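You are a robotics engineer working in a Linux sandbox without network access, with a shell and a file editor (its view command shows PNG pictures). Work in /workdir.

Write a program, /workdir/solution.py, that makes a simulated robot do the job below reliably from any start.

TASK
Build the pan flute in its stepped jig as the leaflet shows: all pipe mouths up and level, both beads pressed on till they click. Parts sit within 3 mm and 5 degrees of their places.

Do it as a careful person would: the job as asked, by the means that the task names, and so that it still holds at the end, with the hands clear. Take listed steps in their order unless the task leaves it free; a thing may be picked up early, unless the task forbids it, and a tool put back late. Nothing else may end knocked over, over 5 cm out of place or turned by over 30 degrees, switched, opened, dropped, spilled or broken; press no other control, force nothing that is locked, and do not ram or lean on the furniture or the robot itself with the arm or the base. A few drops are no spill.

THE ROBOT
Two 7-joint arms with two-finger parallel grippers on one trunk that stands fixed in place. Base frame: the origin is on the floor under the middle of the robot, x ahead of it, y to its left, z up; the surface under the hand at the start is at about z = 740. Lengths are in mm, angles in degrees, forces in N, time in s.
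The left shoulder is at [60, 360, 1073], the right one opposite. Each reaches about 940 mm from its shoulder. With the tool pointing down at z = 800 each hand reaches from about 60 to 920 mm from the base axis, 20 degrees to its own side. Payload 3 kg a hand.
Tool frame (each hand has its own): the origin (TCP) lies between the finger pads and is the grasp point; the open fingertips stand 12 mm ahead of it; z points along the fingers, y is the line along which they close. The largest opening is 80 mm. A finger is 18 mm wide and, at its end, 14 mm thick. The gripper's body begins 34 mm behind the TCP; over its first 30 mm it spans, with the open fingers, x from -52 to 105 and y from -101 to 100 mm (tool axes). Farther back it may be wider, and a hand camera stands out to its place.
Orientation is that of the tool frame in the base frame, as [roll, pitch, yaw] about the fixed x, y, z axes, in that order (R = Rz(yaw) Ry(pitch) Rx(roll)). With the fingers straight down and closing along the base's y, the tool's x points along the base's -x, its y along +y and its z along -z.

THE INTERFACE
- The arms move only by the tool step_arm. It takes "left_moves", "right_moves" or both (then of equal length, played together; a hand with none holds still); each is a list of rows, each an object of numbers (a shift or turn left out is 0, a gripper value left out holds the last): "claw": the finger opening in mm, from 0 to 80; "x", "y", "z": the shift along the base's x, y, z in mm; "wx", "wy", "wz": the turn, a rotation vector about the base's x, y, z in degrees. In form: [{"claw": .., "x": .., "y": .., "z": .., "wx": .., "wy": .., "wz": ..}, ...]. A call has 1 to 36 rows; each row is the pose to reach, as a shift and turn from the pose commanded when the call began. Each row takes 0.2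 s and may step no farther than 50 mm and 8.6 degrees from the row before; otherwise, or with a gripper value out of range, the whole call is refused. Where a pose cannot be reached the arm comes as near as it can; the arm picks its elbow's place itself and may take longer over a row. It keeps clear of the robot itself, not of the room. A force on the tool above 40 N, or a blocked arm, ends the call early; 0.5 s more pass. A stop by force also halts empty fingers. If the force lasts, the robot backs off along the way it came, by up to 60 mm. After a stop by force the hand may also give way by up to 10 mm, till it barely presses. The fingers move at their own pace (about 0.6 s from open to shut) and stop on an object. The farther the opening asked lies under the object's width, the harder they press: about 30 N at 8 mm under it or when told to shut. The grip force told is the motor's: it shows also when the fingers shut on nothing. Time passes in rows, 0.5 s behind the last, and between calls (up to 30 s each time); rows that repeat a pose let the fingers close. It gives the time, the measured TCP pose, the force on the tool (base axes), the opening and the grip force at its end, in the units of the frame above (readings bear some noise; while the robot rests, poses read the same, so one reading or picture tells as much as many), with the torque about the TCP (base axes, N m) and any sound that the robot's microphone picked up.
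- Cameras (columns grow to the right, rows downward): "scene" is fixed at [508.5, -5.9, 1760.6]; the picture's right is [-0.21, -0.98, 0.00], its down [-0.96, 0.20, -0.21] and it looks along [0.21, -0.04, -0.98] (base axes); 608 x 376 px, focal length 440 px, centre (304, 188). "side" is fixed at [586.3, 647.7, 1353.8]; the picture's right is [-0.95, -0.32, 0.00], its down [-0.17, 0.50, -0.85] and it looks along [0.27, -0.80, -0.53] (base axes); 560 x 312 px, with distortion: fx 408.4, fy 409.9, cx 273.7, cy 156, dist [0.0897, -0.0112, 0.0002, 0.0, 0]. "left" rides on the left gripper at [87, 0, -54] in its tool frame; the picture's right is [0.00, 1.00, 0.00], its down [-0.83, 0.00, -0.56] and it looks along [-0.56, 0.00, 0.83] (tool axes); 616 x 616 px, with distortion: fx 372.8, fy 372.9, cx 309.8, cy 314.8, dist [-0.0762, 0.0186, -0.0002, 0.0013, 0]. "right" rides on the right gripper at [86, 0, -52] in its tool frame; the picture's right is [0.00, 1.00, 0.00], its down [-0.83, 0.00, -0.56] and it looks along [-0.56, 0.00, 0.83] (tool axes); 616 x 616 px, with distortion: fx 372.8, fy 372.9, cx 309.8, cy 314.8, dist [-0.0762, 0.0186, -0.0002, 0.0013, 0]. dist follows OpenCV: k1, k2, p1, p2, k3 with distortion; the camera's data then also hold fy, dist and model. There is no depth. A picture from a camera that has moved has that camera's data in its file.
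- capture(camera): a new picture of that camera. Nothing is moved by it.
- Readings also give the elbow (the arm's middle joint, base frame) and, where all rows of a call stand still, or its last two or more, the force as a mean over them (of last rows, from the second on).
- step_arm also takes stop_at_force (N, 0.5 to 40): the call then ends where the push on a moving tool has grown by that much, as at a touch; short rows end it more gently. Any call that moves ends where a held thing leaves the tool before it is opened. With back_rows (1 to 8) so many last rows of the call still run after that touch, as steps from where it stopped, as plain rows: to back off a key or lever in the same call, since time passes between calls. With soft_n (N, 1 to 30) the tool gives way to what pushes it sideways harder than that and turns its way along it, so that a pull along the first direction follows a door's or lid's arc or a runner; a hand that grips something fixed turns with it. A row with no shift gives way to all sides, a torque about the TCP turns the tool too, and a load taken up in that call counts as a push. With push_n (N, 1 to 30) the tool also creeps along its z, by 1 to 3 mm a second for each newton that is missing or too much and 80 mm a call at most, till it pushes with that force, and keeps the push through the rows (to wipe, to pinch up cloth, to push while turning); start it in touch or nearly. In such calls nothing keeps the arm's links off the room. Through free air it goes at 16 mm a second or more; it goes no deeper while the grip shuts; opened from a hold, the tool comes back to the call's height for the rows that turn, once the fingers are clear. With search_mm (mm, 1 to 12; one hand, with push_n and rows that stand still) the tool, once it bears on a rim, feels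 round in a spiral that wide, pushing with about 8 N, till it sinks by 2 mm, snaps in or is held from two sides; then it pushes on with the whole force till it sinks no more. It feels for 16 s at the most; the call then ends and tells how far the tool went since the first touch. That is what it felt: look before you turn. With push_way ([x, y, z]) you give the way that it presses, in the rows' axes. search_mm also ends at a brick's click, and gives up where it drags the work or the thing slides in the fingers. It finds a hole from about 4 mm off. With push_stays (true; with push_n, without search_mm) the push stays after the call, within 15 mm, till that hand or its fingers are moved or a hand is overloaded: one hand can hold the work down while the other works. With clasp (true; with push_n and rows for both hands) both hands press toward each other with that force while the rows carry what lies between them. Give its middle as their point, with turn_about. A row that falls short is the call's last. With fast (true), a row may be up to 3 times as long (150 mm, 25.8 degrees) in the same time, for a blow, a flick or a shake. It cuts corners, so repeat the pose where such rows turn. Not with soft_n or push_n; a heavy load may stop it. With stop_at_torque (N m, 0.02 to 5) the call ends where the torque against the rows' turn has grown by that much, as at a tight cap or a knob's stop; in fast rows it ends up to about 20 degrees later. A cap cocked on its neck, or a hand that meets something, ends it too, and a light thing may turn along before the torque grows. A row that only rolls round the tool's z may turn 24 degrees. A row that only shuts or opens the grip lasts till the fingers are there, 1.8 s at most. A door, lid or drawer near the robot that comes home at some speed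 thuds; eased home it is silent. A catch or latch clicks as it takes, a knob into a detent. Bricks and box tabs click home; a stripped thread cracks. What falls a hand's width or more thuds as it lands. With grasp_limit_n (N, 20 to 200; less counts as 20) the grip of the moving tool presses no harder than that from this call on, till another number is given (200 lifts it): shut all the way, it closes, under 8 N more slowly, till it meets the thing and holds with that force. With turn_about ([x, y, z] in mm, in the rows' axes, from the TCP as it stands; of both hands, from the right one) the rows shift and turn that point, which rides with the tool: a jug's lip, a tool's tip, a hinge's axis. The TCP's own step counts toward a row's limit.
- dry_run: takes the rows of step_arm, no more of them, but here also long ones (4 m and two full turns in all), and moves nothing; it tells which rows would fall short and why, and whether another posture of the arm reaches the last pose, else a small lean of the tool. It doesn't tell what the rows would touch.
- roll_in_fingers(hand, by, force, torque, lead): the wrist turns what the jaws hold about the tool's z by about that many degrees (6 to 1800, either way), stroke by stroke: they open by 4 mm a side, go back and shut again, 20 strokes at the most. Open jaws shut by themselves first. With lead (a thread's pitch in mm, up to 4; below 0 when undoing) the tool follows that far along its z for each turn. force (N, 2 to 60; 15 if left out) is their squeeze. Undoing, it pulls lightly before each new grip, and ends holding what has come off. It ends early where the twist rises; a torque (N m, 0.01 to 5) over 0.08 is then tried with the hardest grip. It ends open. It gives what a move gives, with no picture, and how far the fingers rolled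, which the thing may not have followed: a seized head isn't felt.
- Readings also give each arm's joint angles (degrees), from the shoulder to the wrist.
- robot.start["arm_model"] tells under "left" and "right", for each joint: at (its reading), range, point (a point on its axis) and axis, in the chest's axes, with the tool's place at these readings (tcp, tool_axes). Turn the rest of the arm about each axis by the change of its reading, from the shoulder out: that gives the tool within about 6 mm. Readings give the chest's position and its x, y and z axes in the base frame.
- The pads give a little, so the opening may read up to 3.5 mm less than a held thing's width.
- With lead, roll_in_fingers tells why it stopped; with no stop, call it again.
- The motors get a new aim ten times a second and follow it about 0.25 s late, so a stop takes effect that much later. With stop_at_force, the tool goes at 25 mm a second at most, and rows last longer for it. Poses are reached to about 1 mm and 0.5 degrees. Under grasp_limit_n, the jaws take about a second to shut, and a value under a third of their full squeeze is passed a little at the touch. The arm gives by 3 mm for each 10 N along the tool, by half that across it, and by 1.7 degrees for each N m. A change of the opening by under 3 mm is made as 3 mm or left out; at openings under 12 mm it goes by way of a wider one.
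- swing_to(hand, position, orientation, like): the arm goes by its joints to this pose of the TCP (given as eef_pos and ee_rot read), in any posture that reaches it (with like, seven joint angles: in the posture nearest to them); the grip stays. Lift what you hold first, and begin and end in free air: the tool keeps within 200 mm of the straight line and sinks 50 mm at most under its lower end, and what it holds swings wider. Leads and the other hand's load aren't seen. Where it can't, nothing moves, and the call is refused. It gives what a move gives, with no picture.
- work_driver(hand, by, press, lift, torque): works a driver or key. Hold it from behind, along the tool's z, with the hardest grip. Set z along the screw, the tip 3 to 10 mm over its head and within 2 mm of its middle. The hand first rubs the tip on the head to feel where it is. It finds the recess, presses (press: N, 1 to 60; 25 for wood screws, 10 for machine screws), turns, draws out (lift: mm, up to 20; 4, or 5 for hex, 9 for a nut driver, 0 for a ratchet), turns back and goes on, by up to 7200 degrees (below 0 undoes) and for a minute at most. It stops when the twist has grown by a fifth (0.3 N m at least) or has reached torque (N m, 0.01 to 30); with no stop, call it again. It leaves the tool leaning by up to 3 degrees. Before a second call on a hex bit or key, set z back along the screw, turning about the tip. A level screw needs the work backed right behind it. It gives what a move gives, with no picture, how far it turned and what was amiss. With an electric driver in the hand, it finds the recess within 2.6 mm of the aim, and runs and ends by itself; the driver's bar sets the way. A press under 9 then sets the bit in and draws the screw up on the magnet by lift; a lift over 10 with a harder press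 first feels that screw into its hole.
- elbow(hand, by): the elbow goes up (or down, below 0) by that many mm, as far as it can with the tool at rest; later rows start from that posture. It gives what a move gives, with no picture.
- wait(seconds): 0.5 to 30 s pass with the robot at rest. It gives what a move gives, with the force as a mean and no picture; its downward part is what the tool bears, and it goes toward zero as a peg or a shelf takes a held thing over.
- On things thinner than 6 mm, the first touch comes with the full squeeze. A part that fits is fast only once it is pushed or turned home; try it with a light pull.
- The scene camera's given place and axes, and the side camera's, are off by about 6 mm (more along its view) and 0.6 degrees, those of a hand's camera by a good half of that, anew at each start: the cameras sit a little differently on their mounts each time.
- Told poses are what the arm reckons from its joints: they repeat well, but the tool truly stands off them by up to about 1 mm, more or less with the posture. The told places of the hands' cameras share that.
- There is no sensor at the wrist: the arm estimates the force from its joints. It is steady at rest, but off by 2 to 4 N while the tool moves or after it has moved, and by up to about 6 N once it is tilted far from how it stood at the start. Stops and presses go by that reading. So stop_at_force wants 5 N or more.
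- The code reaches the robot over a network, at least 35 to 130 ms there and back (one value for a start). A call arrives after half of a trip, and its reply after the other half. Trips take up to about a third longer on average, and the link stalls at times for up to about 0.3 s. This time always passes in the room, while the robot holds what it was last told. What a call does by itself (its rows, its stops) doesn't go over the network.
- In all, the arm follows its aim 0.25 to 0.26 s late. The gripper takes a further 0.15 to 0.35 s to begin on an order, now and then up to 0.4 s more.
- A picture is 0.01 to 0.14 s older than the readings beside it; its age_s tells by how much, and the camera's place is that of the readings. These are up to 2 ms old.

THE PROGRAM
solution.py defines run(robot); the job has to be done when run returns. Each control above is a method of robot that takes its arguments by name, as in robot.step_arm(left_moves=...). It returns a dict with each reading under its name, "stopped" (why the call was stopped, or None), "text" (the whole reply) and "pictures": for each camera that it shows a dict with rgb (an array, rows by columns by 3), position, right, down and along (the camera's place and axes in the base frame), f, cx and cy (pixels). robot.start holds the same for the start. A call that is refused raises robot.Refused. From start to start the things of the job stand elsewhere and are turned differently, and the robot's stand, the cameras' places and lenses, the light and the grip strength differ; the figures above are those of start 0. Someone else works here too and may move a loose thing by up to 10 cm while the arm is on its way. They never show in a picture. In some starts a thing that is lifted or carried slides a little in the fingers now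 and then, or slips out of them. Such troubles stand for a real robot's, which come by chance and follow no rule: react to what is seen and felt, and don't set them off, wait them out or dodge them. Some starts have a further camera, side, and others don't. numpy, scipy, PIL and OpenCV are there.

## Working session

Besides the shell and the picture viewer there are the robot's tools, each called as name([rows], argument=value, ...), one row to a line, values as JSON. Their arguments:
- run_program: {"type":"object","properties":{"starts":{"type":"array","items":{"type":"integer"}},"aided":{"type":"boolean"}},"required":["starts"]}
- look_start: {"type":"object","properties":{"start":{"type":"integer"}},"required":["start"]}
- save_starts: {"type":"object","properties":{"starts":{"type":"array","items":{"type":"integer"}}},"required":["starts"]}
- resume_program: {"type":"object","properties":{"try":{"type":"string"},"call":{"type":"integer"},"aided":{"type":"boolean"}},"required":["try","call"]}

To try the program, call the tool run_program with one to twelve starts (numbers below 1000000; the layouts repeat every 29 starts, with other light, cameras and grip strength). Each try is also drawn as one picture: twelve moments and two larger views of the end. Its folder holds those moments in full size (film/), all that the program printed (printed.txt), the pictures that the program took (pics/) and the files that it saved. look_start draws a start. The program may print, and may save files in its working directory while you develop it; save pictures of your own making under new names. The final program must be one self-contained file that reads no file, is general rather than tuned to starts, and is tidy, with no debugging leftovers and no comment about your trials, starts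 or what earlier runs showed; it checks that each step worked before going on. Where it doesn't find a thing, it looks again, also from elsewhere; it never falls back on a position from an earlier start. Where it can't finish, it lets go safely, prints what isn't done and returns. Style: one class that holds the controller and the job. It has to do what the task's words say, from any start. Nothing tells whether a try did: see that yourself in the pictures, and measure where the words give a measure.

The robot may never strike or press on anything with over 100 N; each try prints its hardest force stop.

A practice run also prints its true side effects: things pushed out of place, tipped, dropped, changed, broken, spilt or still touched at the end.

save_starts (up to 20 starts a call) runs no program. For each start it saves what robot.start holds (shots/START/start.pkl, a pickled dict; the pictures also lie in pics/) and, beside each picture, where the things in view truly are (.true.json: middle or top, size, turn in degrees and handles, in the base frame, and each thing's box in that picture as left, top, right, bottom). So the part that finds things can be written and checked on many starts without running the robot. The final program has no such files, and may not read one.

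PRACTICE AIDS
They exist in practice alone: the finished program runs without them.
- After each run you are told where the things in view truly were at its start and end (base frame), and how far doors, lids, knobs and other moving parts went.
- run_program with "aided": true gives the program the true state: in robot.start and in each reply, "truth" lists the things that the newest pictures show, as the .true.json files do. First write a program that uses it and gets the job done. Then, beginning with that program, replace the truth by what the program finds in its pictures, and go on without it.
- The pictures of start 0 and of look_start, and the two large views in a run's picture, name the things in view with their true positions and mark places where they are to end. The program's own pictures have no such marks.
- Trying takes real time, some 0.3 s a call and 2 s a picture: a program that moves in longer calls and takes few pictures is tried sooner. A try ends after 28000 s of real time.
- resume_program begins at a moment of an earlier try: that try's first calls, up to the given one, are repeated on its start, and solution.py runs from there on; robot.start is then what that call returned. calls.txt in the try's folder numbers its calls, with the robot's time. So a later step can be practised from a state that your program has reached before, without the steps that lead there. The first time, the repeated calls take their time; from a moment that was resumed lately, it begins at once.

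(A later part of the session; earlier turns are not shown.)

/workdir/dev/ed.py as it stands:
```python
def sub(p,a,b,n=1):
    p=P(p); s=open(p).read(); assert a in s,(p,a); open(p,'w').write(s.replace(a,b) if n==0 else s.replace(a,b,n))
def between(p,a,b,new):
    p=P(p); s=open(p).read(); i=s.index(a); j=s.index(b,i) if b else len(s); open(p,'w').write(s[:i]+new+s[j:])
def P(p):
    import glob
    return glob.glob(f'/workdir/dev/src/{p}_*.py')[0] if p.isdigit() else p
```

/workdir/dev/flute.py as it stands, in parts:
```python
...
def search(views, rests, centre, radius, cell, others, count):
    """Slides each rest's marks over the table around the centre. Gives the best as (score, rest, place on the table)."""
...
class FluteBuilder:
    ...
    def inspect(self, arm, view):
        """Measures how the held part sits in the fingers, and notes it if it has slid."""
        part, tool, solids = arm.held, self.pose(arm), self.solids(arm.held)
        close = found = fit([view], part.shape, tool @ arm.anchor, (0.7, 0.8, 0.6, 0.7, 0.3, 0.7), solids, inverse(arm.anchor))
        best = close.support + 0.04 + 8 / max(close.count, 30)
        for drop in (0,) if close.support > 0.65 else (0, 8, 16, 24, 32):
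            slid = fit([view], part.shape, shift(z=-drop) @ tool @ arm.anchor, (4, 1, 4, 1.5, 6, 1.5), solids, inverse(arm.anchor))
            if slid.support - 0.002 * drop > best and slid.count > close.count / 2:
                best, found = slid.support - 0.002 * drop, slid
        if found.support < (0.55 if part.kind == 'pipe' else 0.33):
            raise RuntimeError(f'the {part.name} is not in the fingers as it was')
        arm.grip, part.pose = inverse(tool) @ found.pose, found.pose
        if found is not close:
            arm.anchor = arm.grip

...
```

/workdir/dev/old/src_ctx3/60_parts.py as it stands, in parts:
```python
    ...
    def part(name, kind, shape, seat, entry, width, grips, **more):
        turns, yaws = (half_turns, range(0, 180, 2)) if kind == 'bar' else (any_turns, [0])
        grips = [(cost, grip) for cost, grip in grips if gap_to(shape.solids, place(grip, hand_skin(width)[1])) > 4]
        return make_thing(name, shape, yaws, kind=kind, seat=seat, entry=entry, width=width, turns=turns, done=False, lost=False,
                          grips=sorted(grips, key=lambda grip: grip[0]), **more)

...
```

View /workdir/v/m.png

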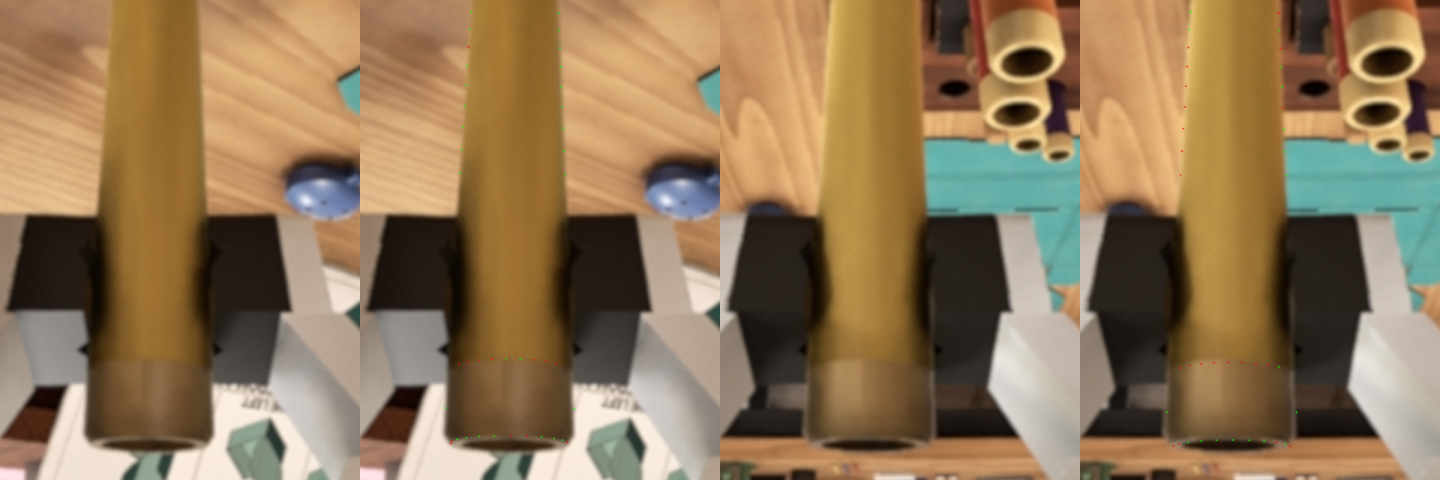

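```bash
cd /workdir; python - <<'E'
import re,glob,numpy as np
S={}
for f in sorted(glob.glob('/workdir/runs/02[56]*/log.txt')):
    L=open(f).read().split('\n')
    for i,l in enumerate(L):
        if re.search(r'\] inspect (left|right)',l):
            fs=[]
            for m in L[i+1:i+9]:
                r=re.search(r'fit (\w+) (\w+) \[\d+\] sup ([\d.]+) n (\d+)',m)
                if r: fs.append((r[1] if r[2]!='bead' else 'bead',float(r[3])))
                elif 'look' not in m: break
            if fs:
                S.setdefault(fs[0][0],[]).append(fs[0][1])
                if fs[0][1]<.62 and fs[0][0] not in('bead','upper','pegged'): print(f[-14:-8],fs[0][0],[x for _,x in fs])
for k,v in S.items(): print(k,len(v),np.percentile(v,[0,1,5,25,50]).round(2))
E
cat dev/two.sh; cat dev/t_slide.py | head -50
```

```text
export OMP_NUM_THREADS=1 OPENBLAS_NUM_THREADS=1; (python dev/t_grasp.py $1 0 > /tmp/a.txt 2>&1 & python dev/t_grasp.py $1 1 > /tmp/b.txt 2>&1; wait); cat /tmp/a.txt /tmp/b.txt | cut -c1-170
from t_inhand import *
import time
def track(v,part,tool,anchor,o):
    pose=tool@anchor
    F=[fit([v],part.shape,pose,(0.7,0.8,0.6,0.7,0.9,0.7),o,inverse(anchor))]
    F+=[fit([v],part.shape,shift(z=-d)@pose,(3.5,1,3.5,1.5,5,1.5),o,inverse(anchor)) for d in (0,8,16,24,32)]
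    return F
if __name__=='__main__':
  for d in H:
    part=TH[d['held']]; o=others(d); v=mk(d); pose=d['tool']@d['grip']
    F=track(v,part,d['tool'],d['grip'],o); S=np.array([f.support for f in F]); k=S.argmax()
    mv=lambda f:np.linalg.norm(middle(part,f.pose)-middle(part,pose))
    alt=max([f.support for f in F if mv(f)>2.5],default=0)
    if alt>S[0]-.06 or S[0]<.45:
        T=[t for t in d.get('truth') or [] if 'size' in t and np.linalg.norm(np.array(t['centre'])-middle(part,pose))<45 and d['held'][-3:] in t['name']]
        print(d['run'],d['k'],d['held'],'tilt %.0f'%(180-lean(d['tool'])),S.round(2),[f.count for f in F],'best moved %.1f'%mv(F[k]),'true off',[(np.array(t['centre'])-middle(part,pose)).round().tolist() for t in T if part.kind!='pipe' or t['size'][2]==2*part.shape.middle[2]])
```

```bash
cd /workdir; cat > dev/t_sup.py <<'E'
import re,glob,sys,numpy as np
S={}
for f in sorted(glob.glob('/workdir/runs/%s*/log.txt'%sys.argv[1])):
    L=open(f).read().split('\n'); held=False
    for i,l in enumerate(L):
        m=re.search(r'gap ([\d.]+) ([\d.]+)',l)
        if m and 'play' in l: held=float(m[2])>8 and float(m[1])>3
        if held and 'look #' in l:
            fs=[]
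            for m in L[i+1:i+9]:
                r=re.search(r'fit (\w+) (\w+) \[\d+\] sup ([\d.]+) n (\d+)',m)
                if r: fs.append((r[1] if r[2]!='bead' else 'bead',float(r[3])))
                else: break
            if fs:
                S.setdefault(fs[0][0],[]).append(fs[0][1])
                if fs[0][1]<.62 and fs[0][0] not in('bead','upper','pegged'): print(f[-14:-8],fs[0][0],[x for _,x in fs])
for k,v in S.items(): print(k,len(v),np.percentile(v,[0,1,5,25,50]).round(2))
E
python dev/t_sup.py '02[56]'; cat dev/t_grasp.py | head -60
```

```text
art321 red [0.61, 0.63, 0.7, 0.96, 0.96, 0.86]
art325 red [0.43, 0.46, 0.42, 0.78, 0.79, 0.58]
art326 teal [0.43, 0.71, 0.91, 0.91, 0.49, 0.51]
art334 orange [0.46, 0.46, 0.54, 0.84, 0.84, 0.67]
art334 blue [0.43, 0.4, 0.44, 0.94, 0.94, 0.5]
art335 green [0.38, 0.44, 0.7, 0.92, 0.92, 0.6]
art408 yellow [0.52, 0.53, 0.54, 0.42, 0.32, 0.27]
art408 yellow [0.6, 0.69, 0.51, 0.29, 0.41, 0.4]
art412 yellow [0.41, 0.52, 0.72, 0.87, 0.87, 0.47]
art417 yellow [0.59, 0.74, 0.67, 0.31, 0.36, 0.36]
pegged 85 [0.57 0.65 0.72 0.83 0.88]
red 90 [0.43 0.59 0.76 0.82 0.86]
orange 74 [0.46 0.66 0.77 0.84 0.87]
yellow 78 [0.41 0.49 0.63 0.74 0.78]
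green 78 [0.38 0.62 0.75 0.83 0.88]
teal 73 [0.43 0.64 0.74 0.82 0.85]
blue 78 [0.43 0.66 0.79 0.84 0.87]
purple 73 [0.69 0.71 0.77 0.83 0.88]
upper 65 [0.77 0.81 0.88 0.93 0.95]
bead 128 [0.52 0.54 0.62 0.7  0.76]
"""Replays inspect over all recorded grasps; lists views whose estimate strays from the grasp's median."""
from t_inhand import *; import types
np.set_printoptions(suppress=True,precision=1,linewidth=200)
G=pickle.load(open('/workdir/dev/grasps.pkl','rb')); run=None; R={}; part_of=sys.argv[1]; half=int(sys.argv[2]) if len(sys.argv)>2 else None
for gi,g in enumerate(G):
    if part_of not in g['held'] or (half is not None and gi*2//len(G)!=half): continue
    if g['run']!=run: run=g['run']; V=pickle.load(open(f'/workdir/runs/{run}/views.pkl','rb'))['views']
    part=TH[g['held']]; arm=types.SimpleNamespace(held=part,anchor=g['anchor'],grip=g['anchor']); out=[]
    for k in g['views']:
        d=V[k]; b=types.SimpleNamespace(pose=lambda a:d['tool'],solids=lambda *a:others(d)); old=arm.anchor
        try: FluteBuilder.inspect(b,arm,mk(d)); flag='*' if arm.anchor is not old else ''
        except RuntimeError: flag='!'
        out.append((k,flag,place(arm.grip,[(0,0,0)] if part.kind!='bar' else [(90,0,0),(-90,0,0)]).ravel()))
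    P=np.array([o[2] for o in out]); ref=place(g['anchor'],[(0,0,0)] if part.kind!='bar' else [(90,0,0),(-90,0,0)]).ravel()
    dev=abs(P-np.median(P,0)).max(1); R.setdefault('dev',[]).extend(dev); R.setdefault('anc',[]).extend(abs(P-ref).max(1))
    if dev.max()>1.6 or any(o[1] for o in out): print(g['run'][:3],g['run'][9:],g['held'][:6],*[f'#{k}{f}:{abs(p-ref).max():.1f}' for k,f,p in out[:12]])
for k,v in R.items(): print(k,len(v),np.percentile(v,[50,75,90,95,98]).round(2).tolist())
```

```bash
cd /workdir; python - <<'E'
import sys; sys.path.insert(0,'dev')
from ed import *
sub('70',"(0.55 if part.kind == 'pipe' else 0.33)","(0.48 if part.kind == 'pipe' else 0.33)")
E
cat dev/src/10_geometry.py; sed -n '1,85p;118,170p' dev/src/20_shapes.py
```

```text
# ---------------------------------------------------------------- poses and solids

def frame(position=(0, 0, 0), axes=None):
    pose = np.eye(4)
    pose[:3, 3] = position
    if axes is not None:
        pose[:3, :3] = axes
    return pose


def turn(axis, degrees):
    return frame(axes=Rotation.from_euler(axis, degrees, degrees=True).as_matrix())


def shift(x=0.0, y=0.0, z=0.0):
    return frame((x, y, z))


def inverse(pose):
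    return frame(-pose[:3, :3].T @ pose[:3, 3], pose[:3, :3].T)


def place(pose, points):
    return np.asarray(points, float) @ pose[:3, :3].T + pose[:3, 3]


def from_twist(twist):
    """Pose from a shift in mm and a rotation vector in degrees."""
    return frame(twist[:3], Rotation.from_rotvec(twist[3:], degrees=True).as_matrix())


def to_twist(pose):
    return np.r_[pose[:3, 3], Rotation.from_matrix(pose[:3, :3]).as_rotvec(degrees=True)]


def wrap(degrees):
    return (degrees + 180.0) % 360.0 - 180.0


def bearing(way):
    return np.degrees(np.arctan2(way[1], way[0]))


def heading(pose):
    return bearing(pose[:3, 0])


def lean(poses):
    """The angle between a pose's z axis and the vertical."""
    return np.degrees(np.arccos(np.clip(poses[..., 2, 2], -1, 1)))


def unit(vectors):
    return vectors / np.maximum(np.linalg.norm(vectors, axis=-1, keepdims=True), 1e-9)


def box(x0, x1, y0, y1, z0, z1, pose=np.eye(4)):
    low, high = np.array([x0, y0, z0], float), np.array([x1, y1, z1], float)
    return Solid(pose @ frame((low + high) / 2), abs(high - low) / 2, False)


def rod(x, y, radius, z0, z1, pose=np.eye(4)):
    return Solid(pose @ shift(x, y, (z0 + z1) / 2), np.array([radius, radius, abs(z1 - z0) / 2]), True)


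def moved(solids, pose):
    return [Solid(pose @ s.pose, s.half, s.round) for s in solids]


def swollen(solids, by):
    return [Solid(s.pose, s.half + by, s.round) for s in solids]


def distance_to(solids, points):
    """Signed distance from each point to the nearest solid."""
    best = np.full(points.shape[:-1], 1e4)
    for s in solids:
        local = np.abs((points - s.pose[:3, 3]) @ s.pose[:3, :3])
        x, y, z = np.moveaxis(local, -1, 0)
        parts = ([np.hypot(x, y) - s.half[0]] if s.round else [x - s.half[0], y - s.half[1]]) + [z - s.half[2]]
        outside = np.sqrt(sum(np.maximum(p, 0) ** 2 for p in parts))
        best = np.minimum(best, outside + np.minimum(np.maximum.reduce(parts), 0))
    return best


def hidden(solids, points, eye):
    """Tells for each point whether a solid lies between it and the eye."""
    blocked = np.zeros(len(points), bool)
    for s in solids:
        start = (eye - s.pose[:3, 3]) @ s.pose[:3, :3]
        way = (points - eye) @ s.pose[:3, :3] + 1e-9
        near, far = np.zeros(len(points)), np.ones(len(points))
        for k in (2,) if s.round else (0, 1, 2):
            a, b = (-s.half[k] - start[k]) / way[:, k], (s.half[k] - start[k]) / way[:, k]
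            near, far = np.maximum(near, np.minimum(a, b)), np.minimum(far, np.maximum(a, b))
        if s.round:
            square = way[:, 0] ** 2 + way[:, 1] ** 2
            middle = -(way[:, :2] @ start[:2]) / square
            span = np.sqrt(np.maximum(middle ** 2 - (start[:2] @ start[:2] - s.half[0] ** 2) / square, 0))
            near, far = np.maximum(near, middle - span), np.minimum(far, middle + span)
        blocked |= near < far
    return blocked


def skin(solids, spacing):
    """Points spread over the surfaces of the solids."""
    points = []
    for s in solids:
        x, y, z = (np.linspace(-h, h, int(np.ceil(2 * h / spacing)) + 1) for h in s.half)
        grid = np.stack(np.meshgrid(x, y, z, indexing='ij'), -1).reshape(-1, 3)
        if s.round:
            angle = np.linspace(0, 2 * np.pi, max(8, int(2 * np.pi * s.half[0] / spacing)), endpoint=False)
            wall = np.array([[s.half[0] * np.cos(a), s.half[0] * np.sin(a), h] for a in angle for h in z])
            grid = np.r_[wall, grid[(np.hypot(*grid[:, :2].T) < s.half[0]) & (abs(grid[:, 2]) > s.half[2] - 1e-6)]]
        else:
            grid = grid[(abs(grid) > s.half - 1e-6).any(1)]
        points.append(place(s.pose, grid))
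    return np.concatenate(points)


# ---------------------------------------------------------------- the shapes of the things
# A shape has solids, edge samples, flanks (round walls along z) and marks (points of known colour; side marks
# are those that hold when it lies on its side).
# An edge sample is a row of: point, tangent, a step into free air, and a direction with the least
# cosine between it and the line of sight at which the edge shows.

def line(start, end, out, facing=UP, least=-2.0, spacing=4.0):
    start, end = np.array(start, float), np.array(end, float)
    count = max(2, int(np.linalg.norm(end - start) / spacing))
    points = start + ((np.arange(count) + 0.7) / (count + 0.4))[:, None] * (end - start)
    return np.c_[points, np.tile(np.r_[unit(end - start), 0.6 * np.array(out), facing, least], (count, 1))]


def rectangle(x0, x1, y0, y1, z, rise=1, spacing=4.0):
    return np.concatenate([line((x0, y, z), (x1, y, z), (0, s, rise), spacing=spacing) for y, s in ((y0, -1), (y1, 1))]
                          + [line((x, y0, z), (x, y1, z), (s, 0, rise), spacing=spacing) for x, s in ((x0, -1), (x1, 1))])


def circle(x, y, z, radius, step=(0.6, 0.6), facing=(0, 1), least=-2.0, count=20):
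    """step and facing are given as (outward, upward)."""
    angle = (np.arange(count) + 0.5) * 2 * np.pi / count
    out = np.c_[np.cos(angle), np.sin(angle), np.zeros(count)]
    return np.c_[(x, y, z) + radius * out, np.cross(UP, out), step[0] * out + step[1] * UP,
                 unit(facing[0] * out + facing[1] * UP), np.full(count, least)]


def bore(x, z, radius, chamfer, up=1, count=20):
    """The rim of a chamfered hole: the chamfer's inner edge, or its outer one where that hides it."""
    return np.r_[circle(x, 0, z - up * chamfer, radius, (0, up * (chamfer + 0.5)), (-1, up), 0.05, count),
                 circle(x, 0, z, radius + chamfer, (0, up * 0.5), (1, -up), 0.05, count)]


def spots(xs, ys, zs):
    return np.array([(x, y, z) for x in xs for y in ys for z in zs], float)


def ring(radius, z, count=8):
    return circle(0, 0, z, radius, count=count)[:, :3]


def make_shape(solids, edges, marks, flanks=(), spacing=3.0, side_marks=()):
    return SimpleNamespace(solids=solids, edges=np.concatenate(edges), marks=marks, flanks=flanks, spacing=spacing,
                           side_marks=side_marks, middle=solids[0].pose[:3, 3])


def joined(shapes, poses):
    """One shape made of several upright ones."""
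    edges = [np.c_[place(pose, shape.edges[:, :3]), shape.edges[:, 3:12] @ np.kron(np.eye(3), pose[:3, :3].T), shape.edges[:, 12]]
             for shape, pose in zip(shapes, poses)]
    flanks = [(*place(pose, (x, y, (z0 + z1) / 2))[:2], radius, z0 + pose[2, 3], z1 + pose[2, 3])
              for shape, pose in zip(shapes, poses) for x, y, radius, z0, z1 in shape.flanks]
    return make_shape([s for shape, pose in zip(shapes, poses) for s in moved(shape.solids, pose)], edges, [], flanks)


def jig_shape():
    """x runs from the longest pipe to the shortest; the origin is on the table."""
    solids = [box(-124, 124, -44.5, 44.5, 0, 12)]
    edges = [rectangle(-124, 124, -44.5, 44.5, 12, spacing=6)]
    for x, length in zip(HOLES, PIPE_LENGTHS):
        top = STEP_TOP - length
        solids.append(box(x - 10.5, x + 10.5, -16, 16, 12, top))
        edges += [rectangle(x - 10.5, x + 10.5, -16, 16, top), bore(x, top, 8.65, 0.9, count=14)]
    for s in (-1, 1):
        solids += [box(s * 78, s * 111.7, -20.8, 20.8, 12, POST), box(s * 104.5, s * 111.7, -20.8, 20.8, POST, POST + 5)]
        edges += [line((s * 78, -20.8, POST), (s * 78, 20.8, POST), (-s, 0, 1)),
                  line((s * 111.7, -20.8, POST), (s * 111.7, 20.8, POST), (s, 0, 0)),
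                  line((s * 104.5, -14.6, POST), (s * 104.5, 14.6, POST), (-s, 0, 1)),
                  line((s * 104.5, -14.6, POST + 5), (s * 104.5, 14.6, POST + 5), (-s, 0, 1), (s, 0, 0), 0.05)]
        for t in (-1, 1):
            solids.append(box(s * 84.5, s * 104.5, t * 14.6, t * 20.8, POST, POST + 5))
            edges += [line((s * 78, t * 20.8, POST), (s * 111.7, t * 20.8, POST), (0, t, 0)),
                      line((s * 84.5, t * 14.6, POST), (s * 104.5, t * 14.6, POST), (0, -t, 1)),
                      line((s * 84.5, t * 14.6, POST + 5), (s * 104.5, t * 14.6, POST + 5), (0, -t, 1), (0, t, 0), 0.05),
                      circle(s * 116, t * 36, 12.5, 3.3, count=10)]
            edges += [line((s * x, t * 20.8, 12), (s * x, t * 20.8, POST), (s * o, t, 0), spacing=6)
                      for x, o in ((78, -1), (111.7, 1))]
    steps = np.concatenate([spots([x], (-12, 12), [STEP_TOP - n]) for x, n in zip(HOLES, PIPE_LENGTHS)])
    rim = np.linspace(-110, 110, 9)
    marks = [('maple', 1.0, steps), ('maple', 0.6, spots((-95, -84, 84, 95), (-8, 8), [POST])),
             ('walnut', 1.0, spots(rim, (-38, 38), [12])),
             ('walnut', 0.4, np.r_[spots((-108, 108), (-12, 0, 12), [POST + 5]), spots((-95, 95), (-18, 18), [POST + 5])]),
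             ('walnut', -0.5, np.r_[spots(rim, (-60, 60), [0]), spots((-138, 138), (-30, 0, 30), [0])])]
    return make_shape(solids, edges, marks)


    along, lit = np.linspace(14, length - 14, 7), f'lit {colour}'
    side_marks = [(lit, 1.0, spots((-3, 3), [0], along)), (lit, -0.5, spots((-18, 18), [0], along)),
                  (lit, -0.3, spots([0], [0], (-8, length + 8)))]
    return make_shape([rod(0, 0, 8, 0, length)], edges, marks, [(0, 0, 8, 3.3, length - 1)], 4.0, side_marks)


def bead_shape():
    edges = [circle(0, 0, BEAD, 6, (0, 0.6), count=24), circle(0, 0, 12.9, 9.45, (0.6, 0.3), count=28),
             circle(0, 0, 2.8, 9.45, (0.6, -0.6), (-1, 0.6), 0, 28), circle(0, 0, 0, 8.1, (0.6, -0.6), (1, -0.6), 0, 28)]
    marks = [('pink', 1.0, np.r_[ring(5, 14, 6), [(0, 0, 14)]]), ('pink', -1.0, ring(18, 10, 10))]
    return make_shape([rod(0, 0, 9.45, 2.8, 12.9), rod(0, 0, 7.5, 0, 14.7), rod(0, 0, 6, 0, BEAD)], edges, marks,
                      [(0, 0, 9.45, 2.8, 12.9)], 2.0)


def rack_shape():
    edges = [rectangle(-98, 98, -44, 44, RACK, spacing=6), rectangle(-98, 98, -44, 44, 0, 0, 6)]
    along = np.linspace(-90, 90, 8)
    marks = [('walnut', 1.0, spots(along, (-37, -12, 12, 37), [RACK])),
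             ('table', 0.6, spots(along, (-64, 64), [10])), ('table', 0.3, spots((-118, 118), (-30, 0, 30), [10]))]
    return make_shape([box(-98, 98, -44, 44, 0, RACK)], edges, marks)


def leaflet_shape():
    """A tent whose printed face leans back toward +y."""
    face = shift(0, -98, 0) @ turn('x', -29)
    corners = place(face, [(-210, 0, 0), (210, 0, 0), (210, 0, 303), (-210, 0, 303)])
    edges = [line(a, b, (0, -4, 4), spacing=10) for a, b in zip(corners, np.roll(corners, 1, 0))]
    across = np.linspace(-195, 195, 9)
    marks = [('paper', 1.0, place(face, spots(across, [0], (12, 40, 120, 220)))),
             ('table', 0.6, spots(across, [-114], [0])),
             ('paper', -0.4, place(face, spots((-226, 226), [0], (12, 40, 120))))]
    solids = [box(-210, 210, 0, 40, 0, 303, face), box(-210, 210, 0, 96, 0, 150), box(-210, 210, 45, 96, 0, 265)]
    return make_shape(solids, edges, marks)


def hand_solids(gap):
    """The two fingers, then the gripper's body and what rides on it, in the tool frame."""
    solids = []
    for s in (-1, 1):
        g = gap / 2
        solids += [box(-9, 9, s * g, s * (g + 14.5), -7, 12), box(-10, 10, s * (g + 6), s * (g + 21), -15, -7),
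                   box(-11, 11, s * (g + 10), s * (g + 27.5), -34, -15)]
    return solids + [box(-21, 21, -101, 101, -60, -34), box(-29, 29, -104, 104, -104, -60), box(-52, -28, -18, 18, -83, -45),
                     box(-14, 14, -18, 18, -13, 13, shift(88, 0, -66) @ turn('y', -34)), box(20, 85, -8, 8, -100, -72),
                     box(-38, 38, -100, 100, -150, -104), rod(0, 0, 47, -290, -104)]
```

```bash
cd /workdir; cat dev/src/30_edges.py dev/src/50_arm.py
```

```text
# ---------------------------------------------------------------- fitting shapes to pictures

NUDGES = [from_twist(0.01 * axis) for axis in np.eye(6)]


def make_view(picture):
    """A picture with its lens, its told place and its gradients."""
    axes = Rotation.from_matrix(np.array([picture['right'], picture['down'], picture['along']]).T).as_matrix()
    rgb = np.asarray(picture['rgb'], np.float32)
    smooth = cv2.GaussianBlur(rgb - 45 * np.exp(-rgb / 35), (0, 0), 0.7)     # with the shadows brightened
    return SimpleNamespace(
        rgb=rgb, pose=frame(picture['position'], axes), solids=[], tint=None,
        focal=np.array([picture['f'], picture.get('fy', picture['f'])]),
        centre=np.array([picture['cx'], picture['cy']]), dist=np.array(picture.get('dist', np.zeros(5)), float),
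        along_u=cv2.Scharr(smooth, -1, 1, 0, scale=1 / 32), along_v=cv2.Scharr(smooth, -1, 0, 1, scale=1 / 32))


def project(view, points):
    """Pixels of points in the base frame; those behind or far beside the camera land outside the picture."""
    local = (points - view.pose[:3, 3]) @ view.pose[:3, :3]
    x, y = local[..., 0] / np.maximum(local[..., 2], 1e-3), local[..., 1] / np.maximum(local[..., 2], 1e-3)
    r2 = np.minimum(x * x + y * y, 2.5)
    k1, k2, p1, p2, k3 = view.dist
    radial = 1 + r2 * (k1 + r2 * (k2 + r2 * k3))
    bent = np.stack([x * radial + 2 * p1 * x * y + p2 * (r2 + 2 * x * x),
                     y * radial + p1 * (r2 + 2 * y * y) + 2 * p2 * x * y], -1)
    return np.where((r2 < 2.5)[..., None], bent * view.focal + view.centre, -1e3)


def in_picture(view, pixels, border=4):
    return ((pixels > border) & (pixels < np.array(view.rgb.shape[1::-1]) - 1 - border)).all(-1)


def sample(image, pixels):
    return cv2.remap(image, pixels.astype(np.float32), None, cv2.INTER_LINEAR, borderMode=cv2.BORDER_REPLICATE)


def outline(shape, eye):
    """The shape's edge samples as seen from the eye (in the shape's frame), with the flanks of its round parts."""
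    rows = [shape.edges]
    for x, y, radius, z0, z1 in shape.flanks:
        way = eye[:2] - (x, y)
        if np.hypot(*way) > 1.3 * radius:
            for side in (-1, 1):
                angle = np.arctan2(way[1], way[0]) + side * np.arccos(radius / np.hypot(*way))
                out = np.array([np.cos(angle), np.sin(angle), 0])
                foot = (x, y, 0) + radius * out
                rows.append(line(foot + (0, 0, z0), foot + (0, 0, z1), out, spacing=shape.spacing))
    edges = np.concatenate(rows)
    sight = unit(eye - edges[:, :3])
    return edges[(sight * edges[:, 9:12]).sum(1) >= edges[:, 12]]


def edge_evidence(view, shape, pose, pivot, others, spread):
    """Looks across each visible edge of the shape for steps in colour, as far as the pose may be off."""
    eye = view.pose[:3, 3]
    edges = outline(shape, place(inverse(pose), eye))
    points = place(pose, edges[:, :3])
    pixels = project(view, points)
    tangent = project(view, place(pose, edges[:, :3] + 0.1 * edges[:, 3:6])) - pixels
    seen = in_picture(view, pixels) & (np.linalg.norm(tangent, axis=1) > 5 / np.linalg.norm(points - eye, axis=1))
    seen[seen] = ~hidden(moved(shape.solids, pose) + others + view.solids,
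                         place(pose, edges[seen, :3] + edges[seen, 6:9]), eye)
    if seen.sum() < 4:
        return None
    edges, pixels, tangent = edges[seen], pixels[seen], unit(tangent[seen])
    normal = tangent[:, ::-1] * (1, -1)
    nudged = np.stack([place(pose @ pivot @ step @ inverse(pivot), edges[:, :3]) for step in NUDGES], 1)
    slope = ((project(view, nudged) - pixels[:, None]) * normal[:, None]).sum(2) / 0.01
    reach = int(np.clip(2.5 * np.linalg.norm(slope * spread, axis=1).max() + 4, 5, 60))
    steps = np.arange(-reach, reach + 0.25, 0.5)
    track = pixels[:, None] + steps[None, :, None] * normal[:, None]
    du, dv = (sum(sample(g, track + k * tangent[:, None]) for k in (-1.2, 0, 1.2)) / 3 for g in (view.along_u, view.along_v))
    across = np.linalg.norm(du * normal[:, :1, None] + dv * normal[:, 1:, None], axis=2)
    askew = np.linalg.norm(du * tangent[:, :1, None] + dv * tangent[:, 1:, None], axis=2)
    before, here, after = across[:, :-2], across[:, 1:-1], across[:, 2:]
    clean = np.maximum(here - 1.5 * askew[:, 1:-1] - 1.5, 0)
    strength = np.where((here > before) & (here >= after) & in_picture(view, track[:, 1:-1], 2), clean / (clean + 9), 0)
    offset = steps[1:-1] + 0.25 * (after - before) / np.maximum(2 * here - before - after, 1e-6)
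    best = np.argsort(-strength, axis=1)[:, :8]
    pad = ((0, 0), (0, 8 - best.shape[1]))
    return SimpleNamespace(slope=slope, pixels=pixels, normal=normal, edges=edges,
                           offset=np.pad(np.take_along_axis(offset, best, 1), pad),
                           strength=np.pad(np.take_along_axis(strength, best, 1), pad))


def settle(evidence, twist, prior, spread, widths):
    """Pulls the edges onto the nearest colour steps. Gives the twist, its score and its information matrix."""
    slope, offset, strength = evidence
    for width in widths:
        miss = offset - (slope @ twist)[:, None]
        pull = strength * np.exp(-0.5 * (miss / width) ** 2)
        total = pull.sum(1)
        weight = total / (total + 0.15) * strength.max(1) / (EDGE_NOISE ** 2 + 0.3 * width ** 2)
        information = slope.T @ (slope * weight[:, None])
        aim = (pull * miss).sum(1) / (total + 1e-9)
        twist = twist + np.linalg.solve(information + np.diag(spread ** -2.0),
                                        slope.T @ (weight * aim) + (prior - twist) / spread ** 2)
    return twist, pull.max(1).sum() - 0.5 * (((twist - prior) / spread) ** 2).sum(), information


def fit(views, shape, guess, spread, others=(), pivot=np.eye(4)):
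    """The pose near the guess at which the shape's edges match best. spread: mm and degrees in the pivot's frame."""
    spread, others, pose = np.array(spread, float), list(others), guess
    result = SimpleNamespace(pose=guess, support=0.0, count=0, information=np.zeros((6, 6)))
    for stage in range(3):
        found = [edge_evidence(v, shape, pose, pivot, others, spread * (stage == 0)) for v in views]
        found = [e for e in found if e is not None]
        if not found:
            return result
        evidence = [np.concatenate([getattr(e, key) for e in found]) for key in ('slope', 'offset', 'strength')]
        slope, offset, strength = evidence
        prior = to_twist(inverse(pose @ pivot) @ guess @ pivot)
        if stage == 0:
            width = np.clip(np.sqrt(((slope * spread) ** 2).sum(1).mean()) / 5, 1.0, 3.0)
            table = (strength[:, None] * np.exp(-0.5 * ((offset[:, None] - np.arange(-64, 65)[:, None]) / width) ** 2)).max(2)
            trials = np.r_[np.zeros((1, 6)), np.random.default_rng(0).normal(size=(3000, 6))] * spread
            scores = table[np.arange(len(slope)), np.clip(np.rint(trials @ slope.T).astype(int) + 64, 0, 128)].sum(1)
            starts, widths = trials[np.r_[0, np.argsort(-scores)[:10]]], np.geomspace(1.3 * width, 0.9, 8)
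        else:
            starts, widths = np.zeros((1, 6)), np.geomspace(1.2, 0.7, 5)
        twist, _, information = max((settle(evidence, t, prior, spread, widths) for t in starts), key=lambda r: r[1])
        pose = from_twist(to_twist(pose @ pivot @ from_twist(twist) @ inverse(pivot)))
    hit = (strength * (abs(offset - (slope @ twist)[:, None]) < 1.2)).max(1)
    return SimpleNamespace(pose=pose, support=float(np.minimum(hit / 0.35, 1).mean()), count=len(hit), information=information)


# ---------------------------------------------------------------- the arm's geometry

TRUNK = box(-200, 130, -200, 200, 0, 1400)


def tool_axes(yaw, tilt=0.0):
    """Fingers down, camera looking toward yaw; a positive tilt points the fingers that way too."""
    return turn('z', yaw) @ turn('y', -tilt) @ np.diag([-1.0, 1.0, -1.0, 1.0])


def slant(tools):
    """A cost for how far tool poses are from pointing straight down."""
    return np.where(lean(tools) > 80, (180 - lean(tools)) / 30, np.inf)


def staleness(tools, misses):
    """A cost for tool poses that are like ones that have gone wrong."""
    return sum(5 * (abs((tools - miss)[:, :3] * (40, 40, 40, 1)).max((1, 2)) < 15) for miss in misses)


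def chain(arm, joints):
    """For rows of joint angles: each joint's point and axis, and the tool's pose."""
    axes, origin = np.tile(np.eye(3), (len(joints), 1, 1)), np.zeros((len(joints), 3))
    points, ways = [], []
    for k in range(7):
        points.append(axes @ arm.points[k] + origin)
        ways.append(axes @ arm.axes[k])
        cross = np.cross(np.eye(3), arm.axes[k])
        angle = np.radians(joints[:, k] - arm.at[k])[:, None, None]
        axes = axes @ (np.eye(3) + np.sin(angle) * cross + (1 - np.cos(angle)) * cross @ cross)
        origin = points[k] - axes @ arm.points[k]
    link = np.tile(np.eye(4), (len(joints), 1, 1))
    link[:, :3, :3], link[:, :3, 3] = axes, origin
    return np.stack(points, 1), np.stack(ways, 1), link @ arm.tool


def solve_joints(arm, poses):
    """Joint angles with the elbow up for each pose, and a cost of that posture (infinite where out of reach)."""
    poses = np.reshape(poses, (-1, 4, 4))
    joints = np.tile(REST, (len(poses), 1))
    out = poses[:, :2, 3] - arm.points[0][:2]
    joints[:, 0] = np.degrees(np.arctan2(out[:, 1], out[:, 0])) * arm.axes[0][2]
    _, ways, tool = chain(arm, joints)
    spin = np.arctan2((np.cross(tool[:, :3, 1], poses[:, :3, 1]) * ways[:, 6]).sum(1), (tool[:, :3, 1] * poses[:, :3, 1]).sum(1))
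    middle = arm.limits[6].mean()
    joints[:, 6] = middle + wrap(np.degrees(spin) - middle)
    for step in range(22):
        points, ways, tool = chain(arm, joints)
        error = np.c_[poses[:, :3, 3] - tool[:, :3, 3],
                      200 * Rotation.from_matrix(poses[:, :3, :3] @ tool[:, :3, :3].transpose(0, 2, 1)).as_rotvec()]
        jacobian = np.concatenate([np.cross(ways, tool[:, None, :3, 3] - points), 200 * ways], 2)
        drift = np.radians(REST - joints) * (0.1, 0, 0.3, 0, 0.1, 0, 0) * (step < 14)
        wanted = error - (drift[:, None] @ jacobian)[:, 0]
        damping = 4 + 0.05 * (error ** 2).sum(1)[:, None, None]
        change = jacobian @ np.linalg.solve(jacobian.transpose(0, 2, 1) @ jacobian + damping * np.eye(6), wanted[..., None])
        joints = joints + np.clip(np.degrees(change[..., 0] + drift), -20, 20)
        joints[:, 3] = np.maximum(joints[:, 3], STRETCHED)
    room = np.minimum(joints - arm.limits[:, 0], arm.limits[:, 1] - joints)
    room[:, 3] = arm.limits[3, 1] - joints[:, 3]
    cost = (np.maximum(35 - room, 0) ** 2).sum(1) / 200 + np.maximum(62 - joints[:, 3], 0) ** 2 / 150
    cost += (joints[:, 4] / 80) ** 2 + ((joints[:, 6] - middle) / 250) ** 2
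    return joints, np.where((np.linalg.norm(error, axis=1) < 0.5) & (room.min(1) > 6), cost, np.inf)


def link_gap(arm, joints, solids):
    """The least distance from the middle of the arm's links to the solids. The arm minds the trunk by itself."""
    knots = chain(arm, joints[None])[0][0, [1, 3, 5, 6]]
    points = np.concatenate([np.linspace(a, b, n) for a, b, n in zip(knots, knots[1:], (6, 10, 3))])
    return gap_to([s for s in solids if s is not TRUNK], points, 100)


@lru_cache(maxsize=None)
def hand_skin(gap):
    """Points on the fingers, and on the rest of the hand."""
    solids = hand_solids(gap)
    return skin(solids[:6], 5.0), np.r_[skin(solids[6:-2], 11.0), skin(solids[-2:], 16.0)]


@lru_cache(maxsize=None)
def hand_corners(gap):
    return skin(hand_solids(gap), 300.0)


def bounds(solids):
    poses = np.array([s.pose for s in solids])
    return poses[:, :3, 3], (abs(poses[:, :3, :3]) @ np.array([s.half for s in solids])[..., None])[..., 0]


def gap_to(solids, points, far=30.0):
    """The least distance between the points and the solids, if under far."""
    if not solids:
        return far
    middles, spans = bounds(solids)
    apart = np.maximum(middles - spans - points.max(0), points.min(0) - middles - spans).max(1)
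    for k in np.argsort(apart):
        if apart[k] >= far:
            break
        near = points[(abs(points - middles[k]) < spans[k] + max(far, 0)).all(1)]
        if len(near):
            far = min(far, distance_to(solids[k:k + 1], near).min())
    return far


def stretch(arm, poses):
    """A lower limit to the cost of the posture for each tool pose, by how far the wrist is from the shoulder."""
    to_shoulder = arm.points[1] - poses[:, :3, 3] + WRIST_BACK * poses[:, :3, 2]
    along = (to_shoulder * poses[:, :3, 2]).sum(1)
    across = np.linalg.norm(np.cross(to_shoulder, poses[:, :3, 2]), axis=1)
    spare = ARM_SPAN - np.hypot(along, across - WRIST_SIDE)
    return np.where(spare > 0, 5 * np.maximum(1 - spare / 28, 0) ** 3, np.inf)


def sift(poses, gap, solids):
    """The indices of the tool poses in which the hand is not plainly in collision."""
    keep = np.flatnonzero((poses[:, 2, :3] @ hand_corners(gap).T).min(1) + poses[:, 2, 3] > TABLE + 1.2)
    if not len(keep):
        return keep
    points = np.r_[hand_corners(gap), hand_skin(gap)[1][::9]] @ poses[keep, :3, :3].transpose(0, 2, 1) + poses[keep, None, :3, 3]
    middles, spans = bounds(solids)
    for k in np.flatnonzero((abs(middles - np.clip(middles, points.min((0, 1)), points.max((0, 1)))) < spans).all(1)):
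        near = points[..., 2] < middles[k, 2] + spans[k, 2] + 1.8
        free = np.ones(near.shape, bool)
        free[near] = distance_to(solids[k:k + 1], points[near]) > 1.8
        keep, points = keep[free.all(1)], points[free.all(1)]
    return keep


def crowding(arm, pose, joints, gap, solids, load=None):
    """A cost for how near the hand, its load and the arm come to the solids and the table; infinite where they touch."""
    fingers, body = (place(pose, points) for points in hand_skin(gap))
    cost = 0.0
    for room, least, easy in ((lambda: gap_to(solids, fingers, 6), 1.8, 6),
                              (lambda: min(gap_to(solids, body, 14), body[:, 2].min() - TABLE), 3.5, 14),
                              (lambda: link_gap(arm, joints, solids), 72, 100),
                              (lambda: 8 if load is None else gap_to(solids, place(pose, load), 8), 2.5, 8)):
        free = room()
        if free < least:
            return np.inf
        cost += 2 * ((easy - free) / (easy - least)) ** 2 * (free < easy)
    return cost


def cheapest(arm, poses, costs, gap, solids, ways=(), bound=np.inf, load=None):
    """The cost and the index of the best pose that the arm reaches freely and can leave along each of the ways,
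    if that cost is under the bound."""
    least, best = costs + stretch(arm, poses), None
    order = np.argsort(least)[:(least < bound).sum()]
    points = np.concatenate(hand_skin(gap) + (() if load is None else (load,)))
    steps = [step for way in ways for step in np.linspace(way, 0, int(np.linalg.norm(way) / 8) + 1, endpoint=False)]
    for first in range(0, len(order), 100):
        batch = order[first:first + 100]
        batch = batch[least[batch] < bound - 0.5 * (best is not None)]
        batch = batch[sift(poses[batch], gap, solids)]
        if len(batch):
            joints, posture = solve_joints(arm, np.concatenate([frame(way) @ poses[batch] for way in [0 * UP, *ways]]))
            totals = costs[batch] + posture.reshape(-1, len(batch)).max(0)
            for k in np.argsort(totals):
                if totals[k] >= bound:
                    break
                total = totals[k] + crowding(arm, poses[batch[k]], joints[k], gap, solids, load)
                if total < bound and all(gap_to(solids, place(poses[batch[k]], points) + step, 4) > 1.8 for step in steps):
                    bound, best = total, batch[k]
    return (np.inf, None) if best is None else (bound, best)


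def stroke(arm, start, end, speed):
    """Rows of joint angles that ease from one posture to another."""
    share = np.linspace(0, 1, 40)
    poses = chain(arm, start + share[:, None] * (end - start))[2]
    turned = np.degrees(Rotation.from_matrix(poses[1:, :3, :3] @ poses[:-1, :3, :3].transpose(0, 2, 1)).magnitude())
    effort = np.r_[0, np.cumsum(np.maximum(np.linalg.norm(np.diff(poses[:, :3, 3], axis=0), axis=1) / speed, turned / 8))]
    count = int(effort[-1]) + 3
    pace = np.minimum(np.minimum(np.arange(1, count + 1), np.arange(count, 0, -1)), 3)
    return start + np.interp(np.cumsum(pace) / pace.sum() * effort[-1], effort, share)[:, None] * (end - start)


def route(arm, start, goal, points, solids, speed):
    """Tool poses from the posture start to the goal that keep the points (tool frame) clear, or None."""
    def room(pose, joints):
        world = place(pose, points)
        return min(gap_to(solids, world), world[:, 2].min() - TABLE, link_gap(arm, joints, solids) - 68)

    def raised(pose, height):
        back = unit((arm.points[0] - pose[:3, 3]) * (1, 1, 0))
        poses = [frame(k * back + max(height - pose[2, 3], 0) * UP) @ pose for k in range(0, 240, 30)]
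        joints, costs = solve_joints(arm, poses)
        return joints[np.argmin(costs + np.arange(len(poses)))]

    here, end = chain(arm, start[None])[2][0], solve_joints(arm, goal)[0][0]
    ends = [(here, room(here, start)), (goal, room(goal, end))]
    best, best_margin = None, -np.inf
    for lift in (None, 0, 40, 90, 150, 220, 300):
        vias = [] if lift is None else [raised(pose, max(here[2, 3], goal[2, 3]) + lift) for pose in (here, goal)]
        knots = [start] + vias + [end]
        path = np.concatenate([stroke(arm, a, b, speed) for a, b in zip(knots, knots[1:]) if abs(a - b).max() > 0.05] + [[end]])
        fine = np.linspace(np.r_[[start], path[:-1]], path, 4)[1:].reshape(-1, 7)
        margin = np.inf
        for pose, joints in zip(chain(arm, fine)[2], fine):
            wanted = min([25] + [free + 0.2 * np.linalg.norm(pose[:3, 3] - at[:3, 3]) for at, free in ends])
            free = room(pose, joints)
            margin = min(margin, free - wanted if free > min(3, wanted - 1.5) else -np.inf)
            if margin <= best_margin:
                break
        if margin > best_margin:
            best, best_margin = path, margin
        if best_margin > -2.5:
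            break
    return None if best is None else chain(arm, best)[2]


def make_arm(start, name):
    model = start['arm_model'][name]
    chest = frame(start['chest position'], np.array(start['chest axes']).T)
    tool = frame(model['tcp'], Rotation.from_matrix(np.array(model['tool_axes']).T).as_matrix())
    return SimpleNamespace(name=name, at=np.array(model['at']), limits=np.array(model['range']), tool=chest @ tool,
                           points=place(chest, model['point']), axes=unit(np.array(model['axis']) @ chest[:3, :3].T),
                           mount=np.eye(4), calibrated=False, jig=None, parked=False, held=None, grip=None, anchor=None,
                           origin=None, width=0)
```

```bash
cd /workdir; cat dev/build.sh dev/ed.py; python -c "import pyflakes" ; python -c "import black"; python -c "import pycodestyle"; cat dev/src/*.py | awk '{n=length($0); if(n>120)a++; if(n>125)b++; if(n>130)c++} END{print a,b,c}'; python - <<'E'
import ast,re
src=''.join(open(f).read() for f in sorted(__import__('glob').glob('/workdir/dev/src/*.py')))
t=ast.parse(src)
top={n.name for n in t.body if isinstance(n,(ast.FunctionDef,ast.ClassDef))}|{x.id for n in t.body if isinstance(n,ast.Assign) for a in n.targets for x in ast.walk(a) if isinstance(x,ast.Name)}
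loads=[n.id for n in ast.walk(t) if isinstance(n,ast.Name) and isinstance(n.ctx,ast.Load)]
print('unused top',[n for n in top if n not in loads])
attrs={n.attr for n in ast.walk(t) if isinstance(n,ast.Attribute) and isinstance(n.ctx,ast.Load)}
for f in ast.walk(t):
    if isinstance(f,ast.FunctionDef):
        st={n.id for n in ast.walk(f) if isinstance(n,ast.Name) and isinstance(n.ctx,ast.Store)}|{a.arg for a in f.args.args}
        ld={n.id for n in ast.walk(f) if isinstance(n,ast.Name) and isinstance(n.ctx,ast.Load)}
        if st&top: print('shadow',f.name,st&top)
        if st-ld-{'_','self'}: print('unused',f.name,st-ld-{'_'})
        if f.name not in top and f.name not in attrs and f.name not in loads: print('unused method',f.name)
kw={k.arg for n in ast.walk(t) if isinstance(n,ast.Call) and getattr(n.func,'id','') in('SimpleNamespace','make_thing') for k in n.keywords}
print('unread fields',kw-attrs)
print('colours unused',[c for c in re.findall(r"^    '([a-z ]+)':",src,re.M) if src.count(f"'{c}'")<2 and not c.startswith('lit')])
E
```

```text
cd /workdir; cat dev/src/[0-9]*.py > dev/flute.py
cat dev/flute.py > solution.py
if [ "$1" != final ]; then cat >> solution.py <<'F'


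import sys; sys.path.insert(0, '/workdir/dev'); import hook
def run(robot):
    hook.install(globals())(robot)
F
fi
python -c "import ast;ast.parse(open('/workdir/solution.py').read())"
def sub(p,a,b,n=1):
    p=P(p); s=open(p).read(); assert a in s,(p,a); open(p,'w').write(s.replace(a,b) if n==0 else s.replace(a,b,n))
def between(p,a,b,new):
    p=P(p); s=open(p).read(); i=s.index(a); j=s.index(b,i) if b else len(s); open(p,'w').write(s[:i]+new+s[j:])
def P(p):
    import glob
    return glob.glob(f'/workdir/dev/src/{p}_*.py')[0] if p.isdigit() else p
65 28 8
unused top ['run']
shadow hidden {'middle'}
shadow edge_evidence {'offset'}
shadow settle {'offset'}
shadow fit {'offset'}
shadow solve_joints {'middle'}
unused method __init__
unread fields {None, 'slope', 'offset', 'strength', 'pixels'}
colours unused []Traceback (most recent call last):
  File "<string>", line 1, in <module>
    import pyflakes
ModuleNotFoundError: No module named 'pyflakes'
Traceback (most recent call last):
  File "<string>", line 1, in <module>
    import black
ModuleNotFoundError: No module named 'black'
Traceback (most recent call last):
  File "<string>", line 1, in <module>
    import pycodestyle
ModuleNotFoundError: No module named 'pycodestyle'
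```

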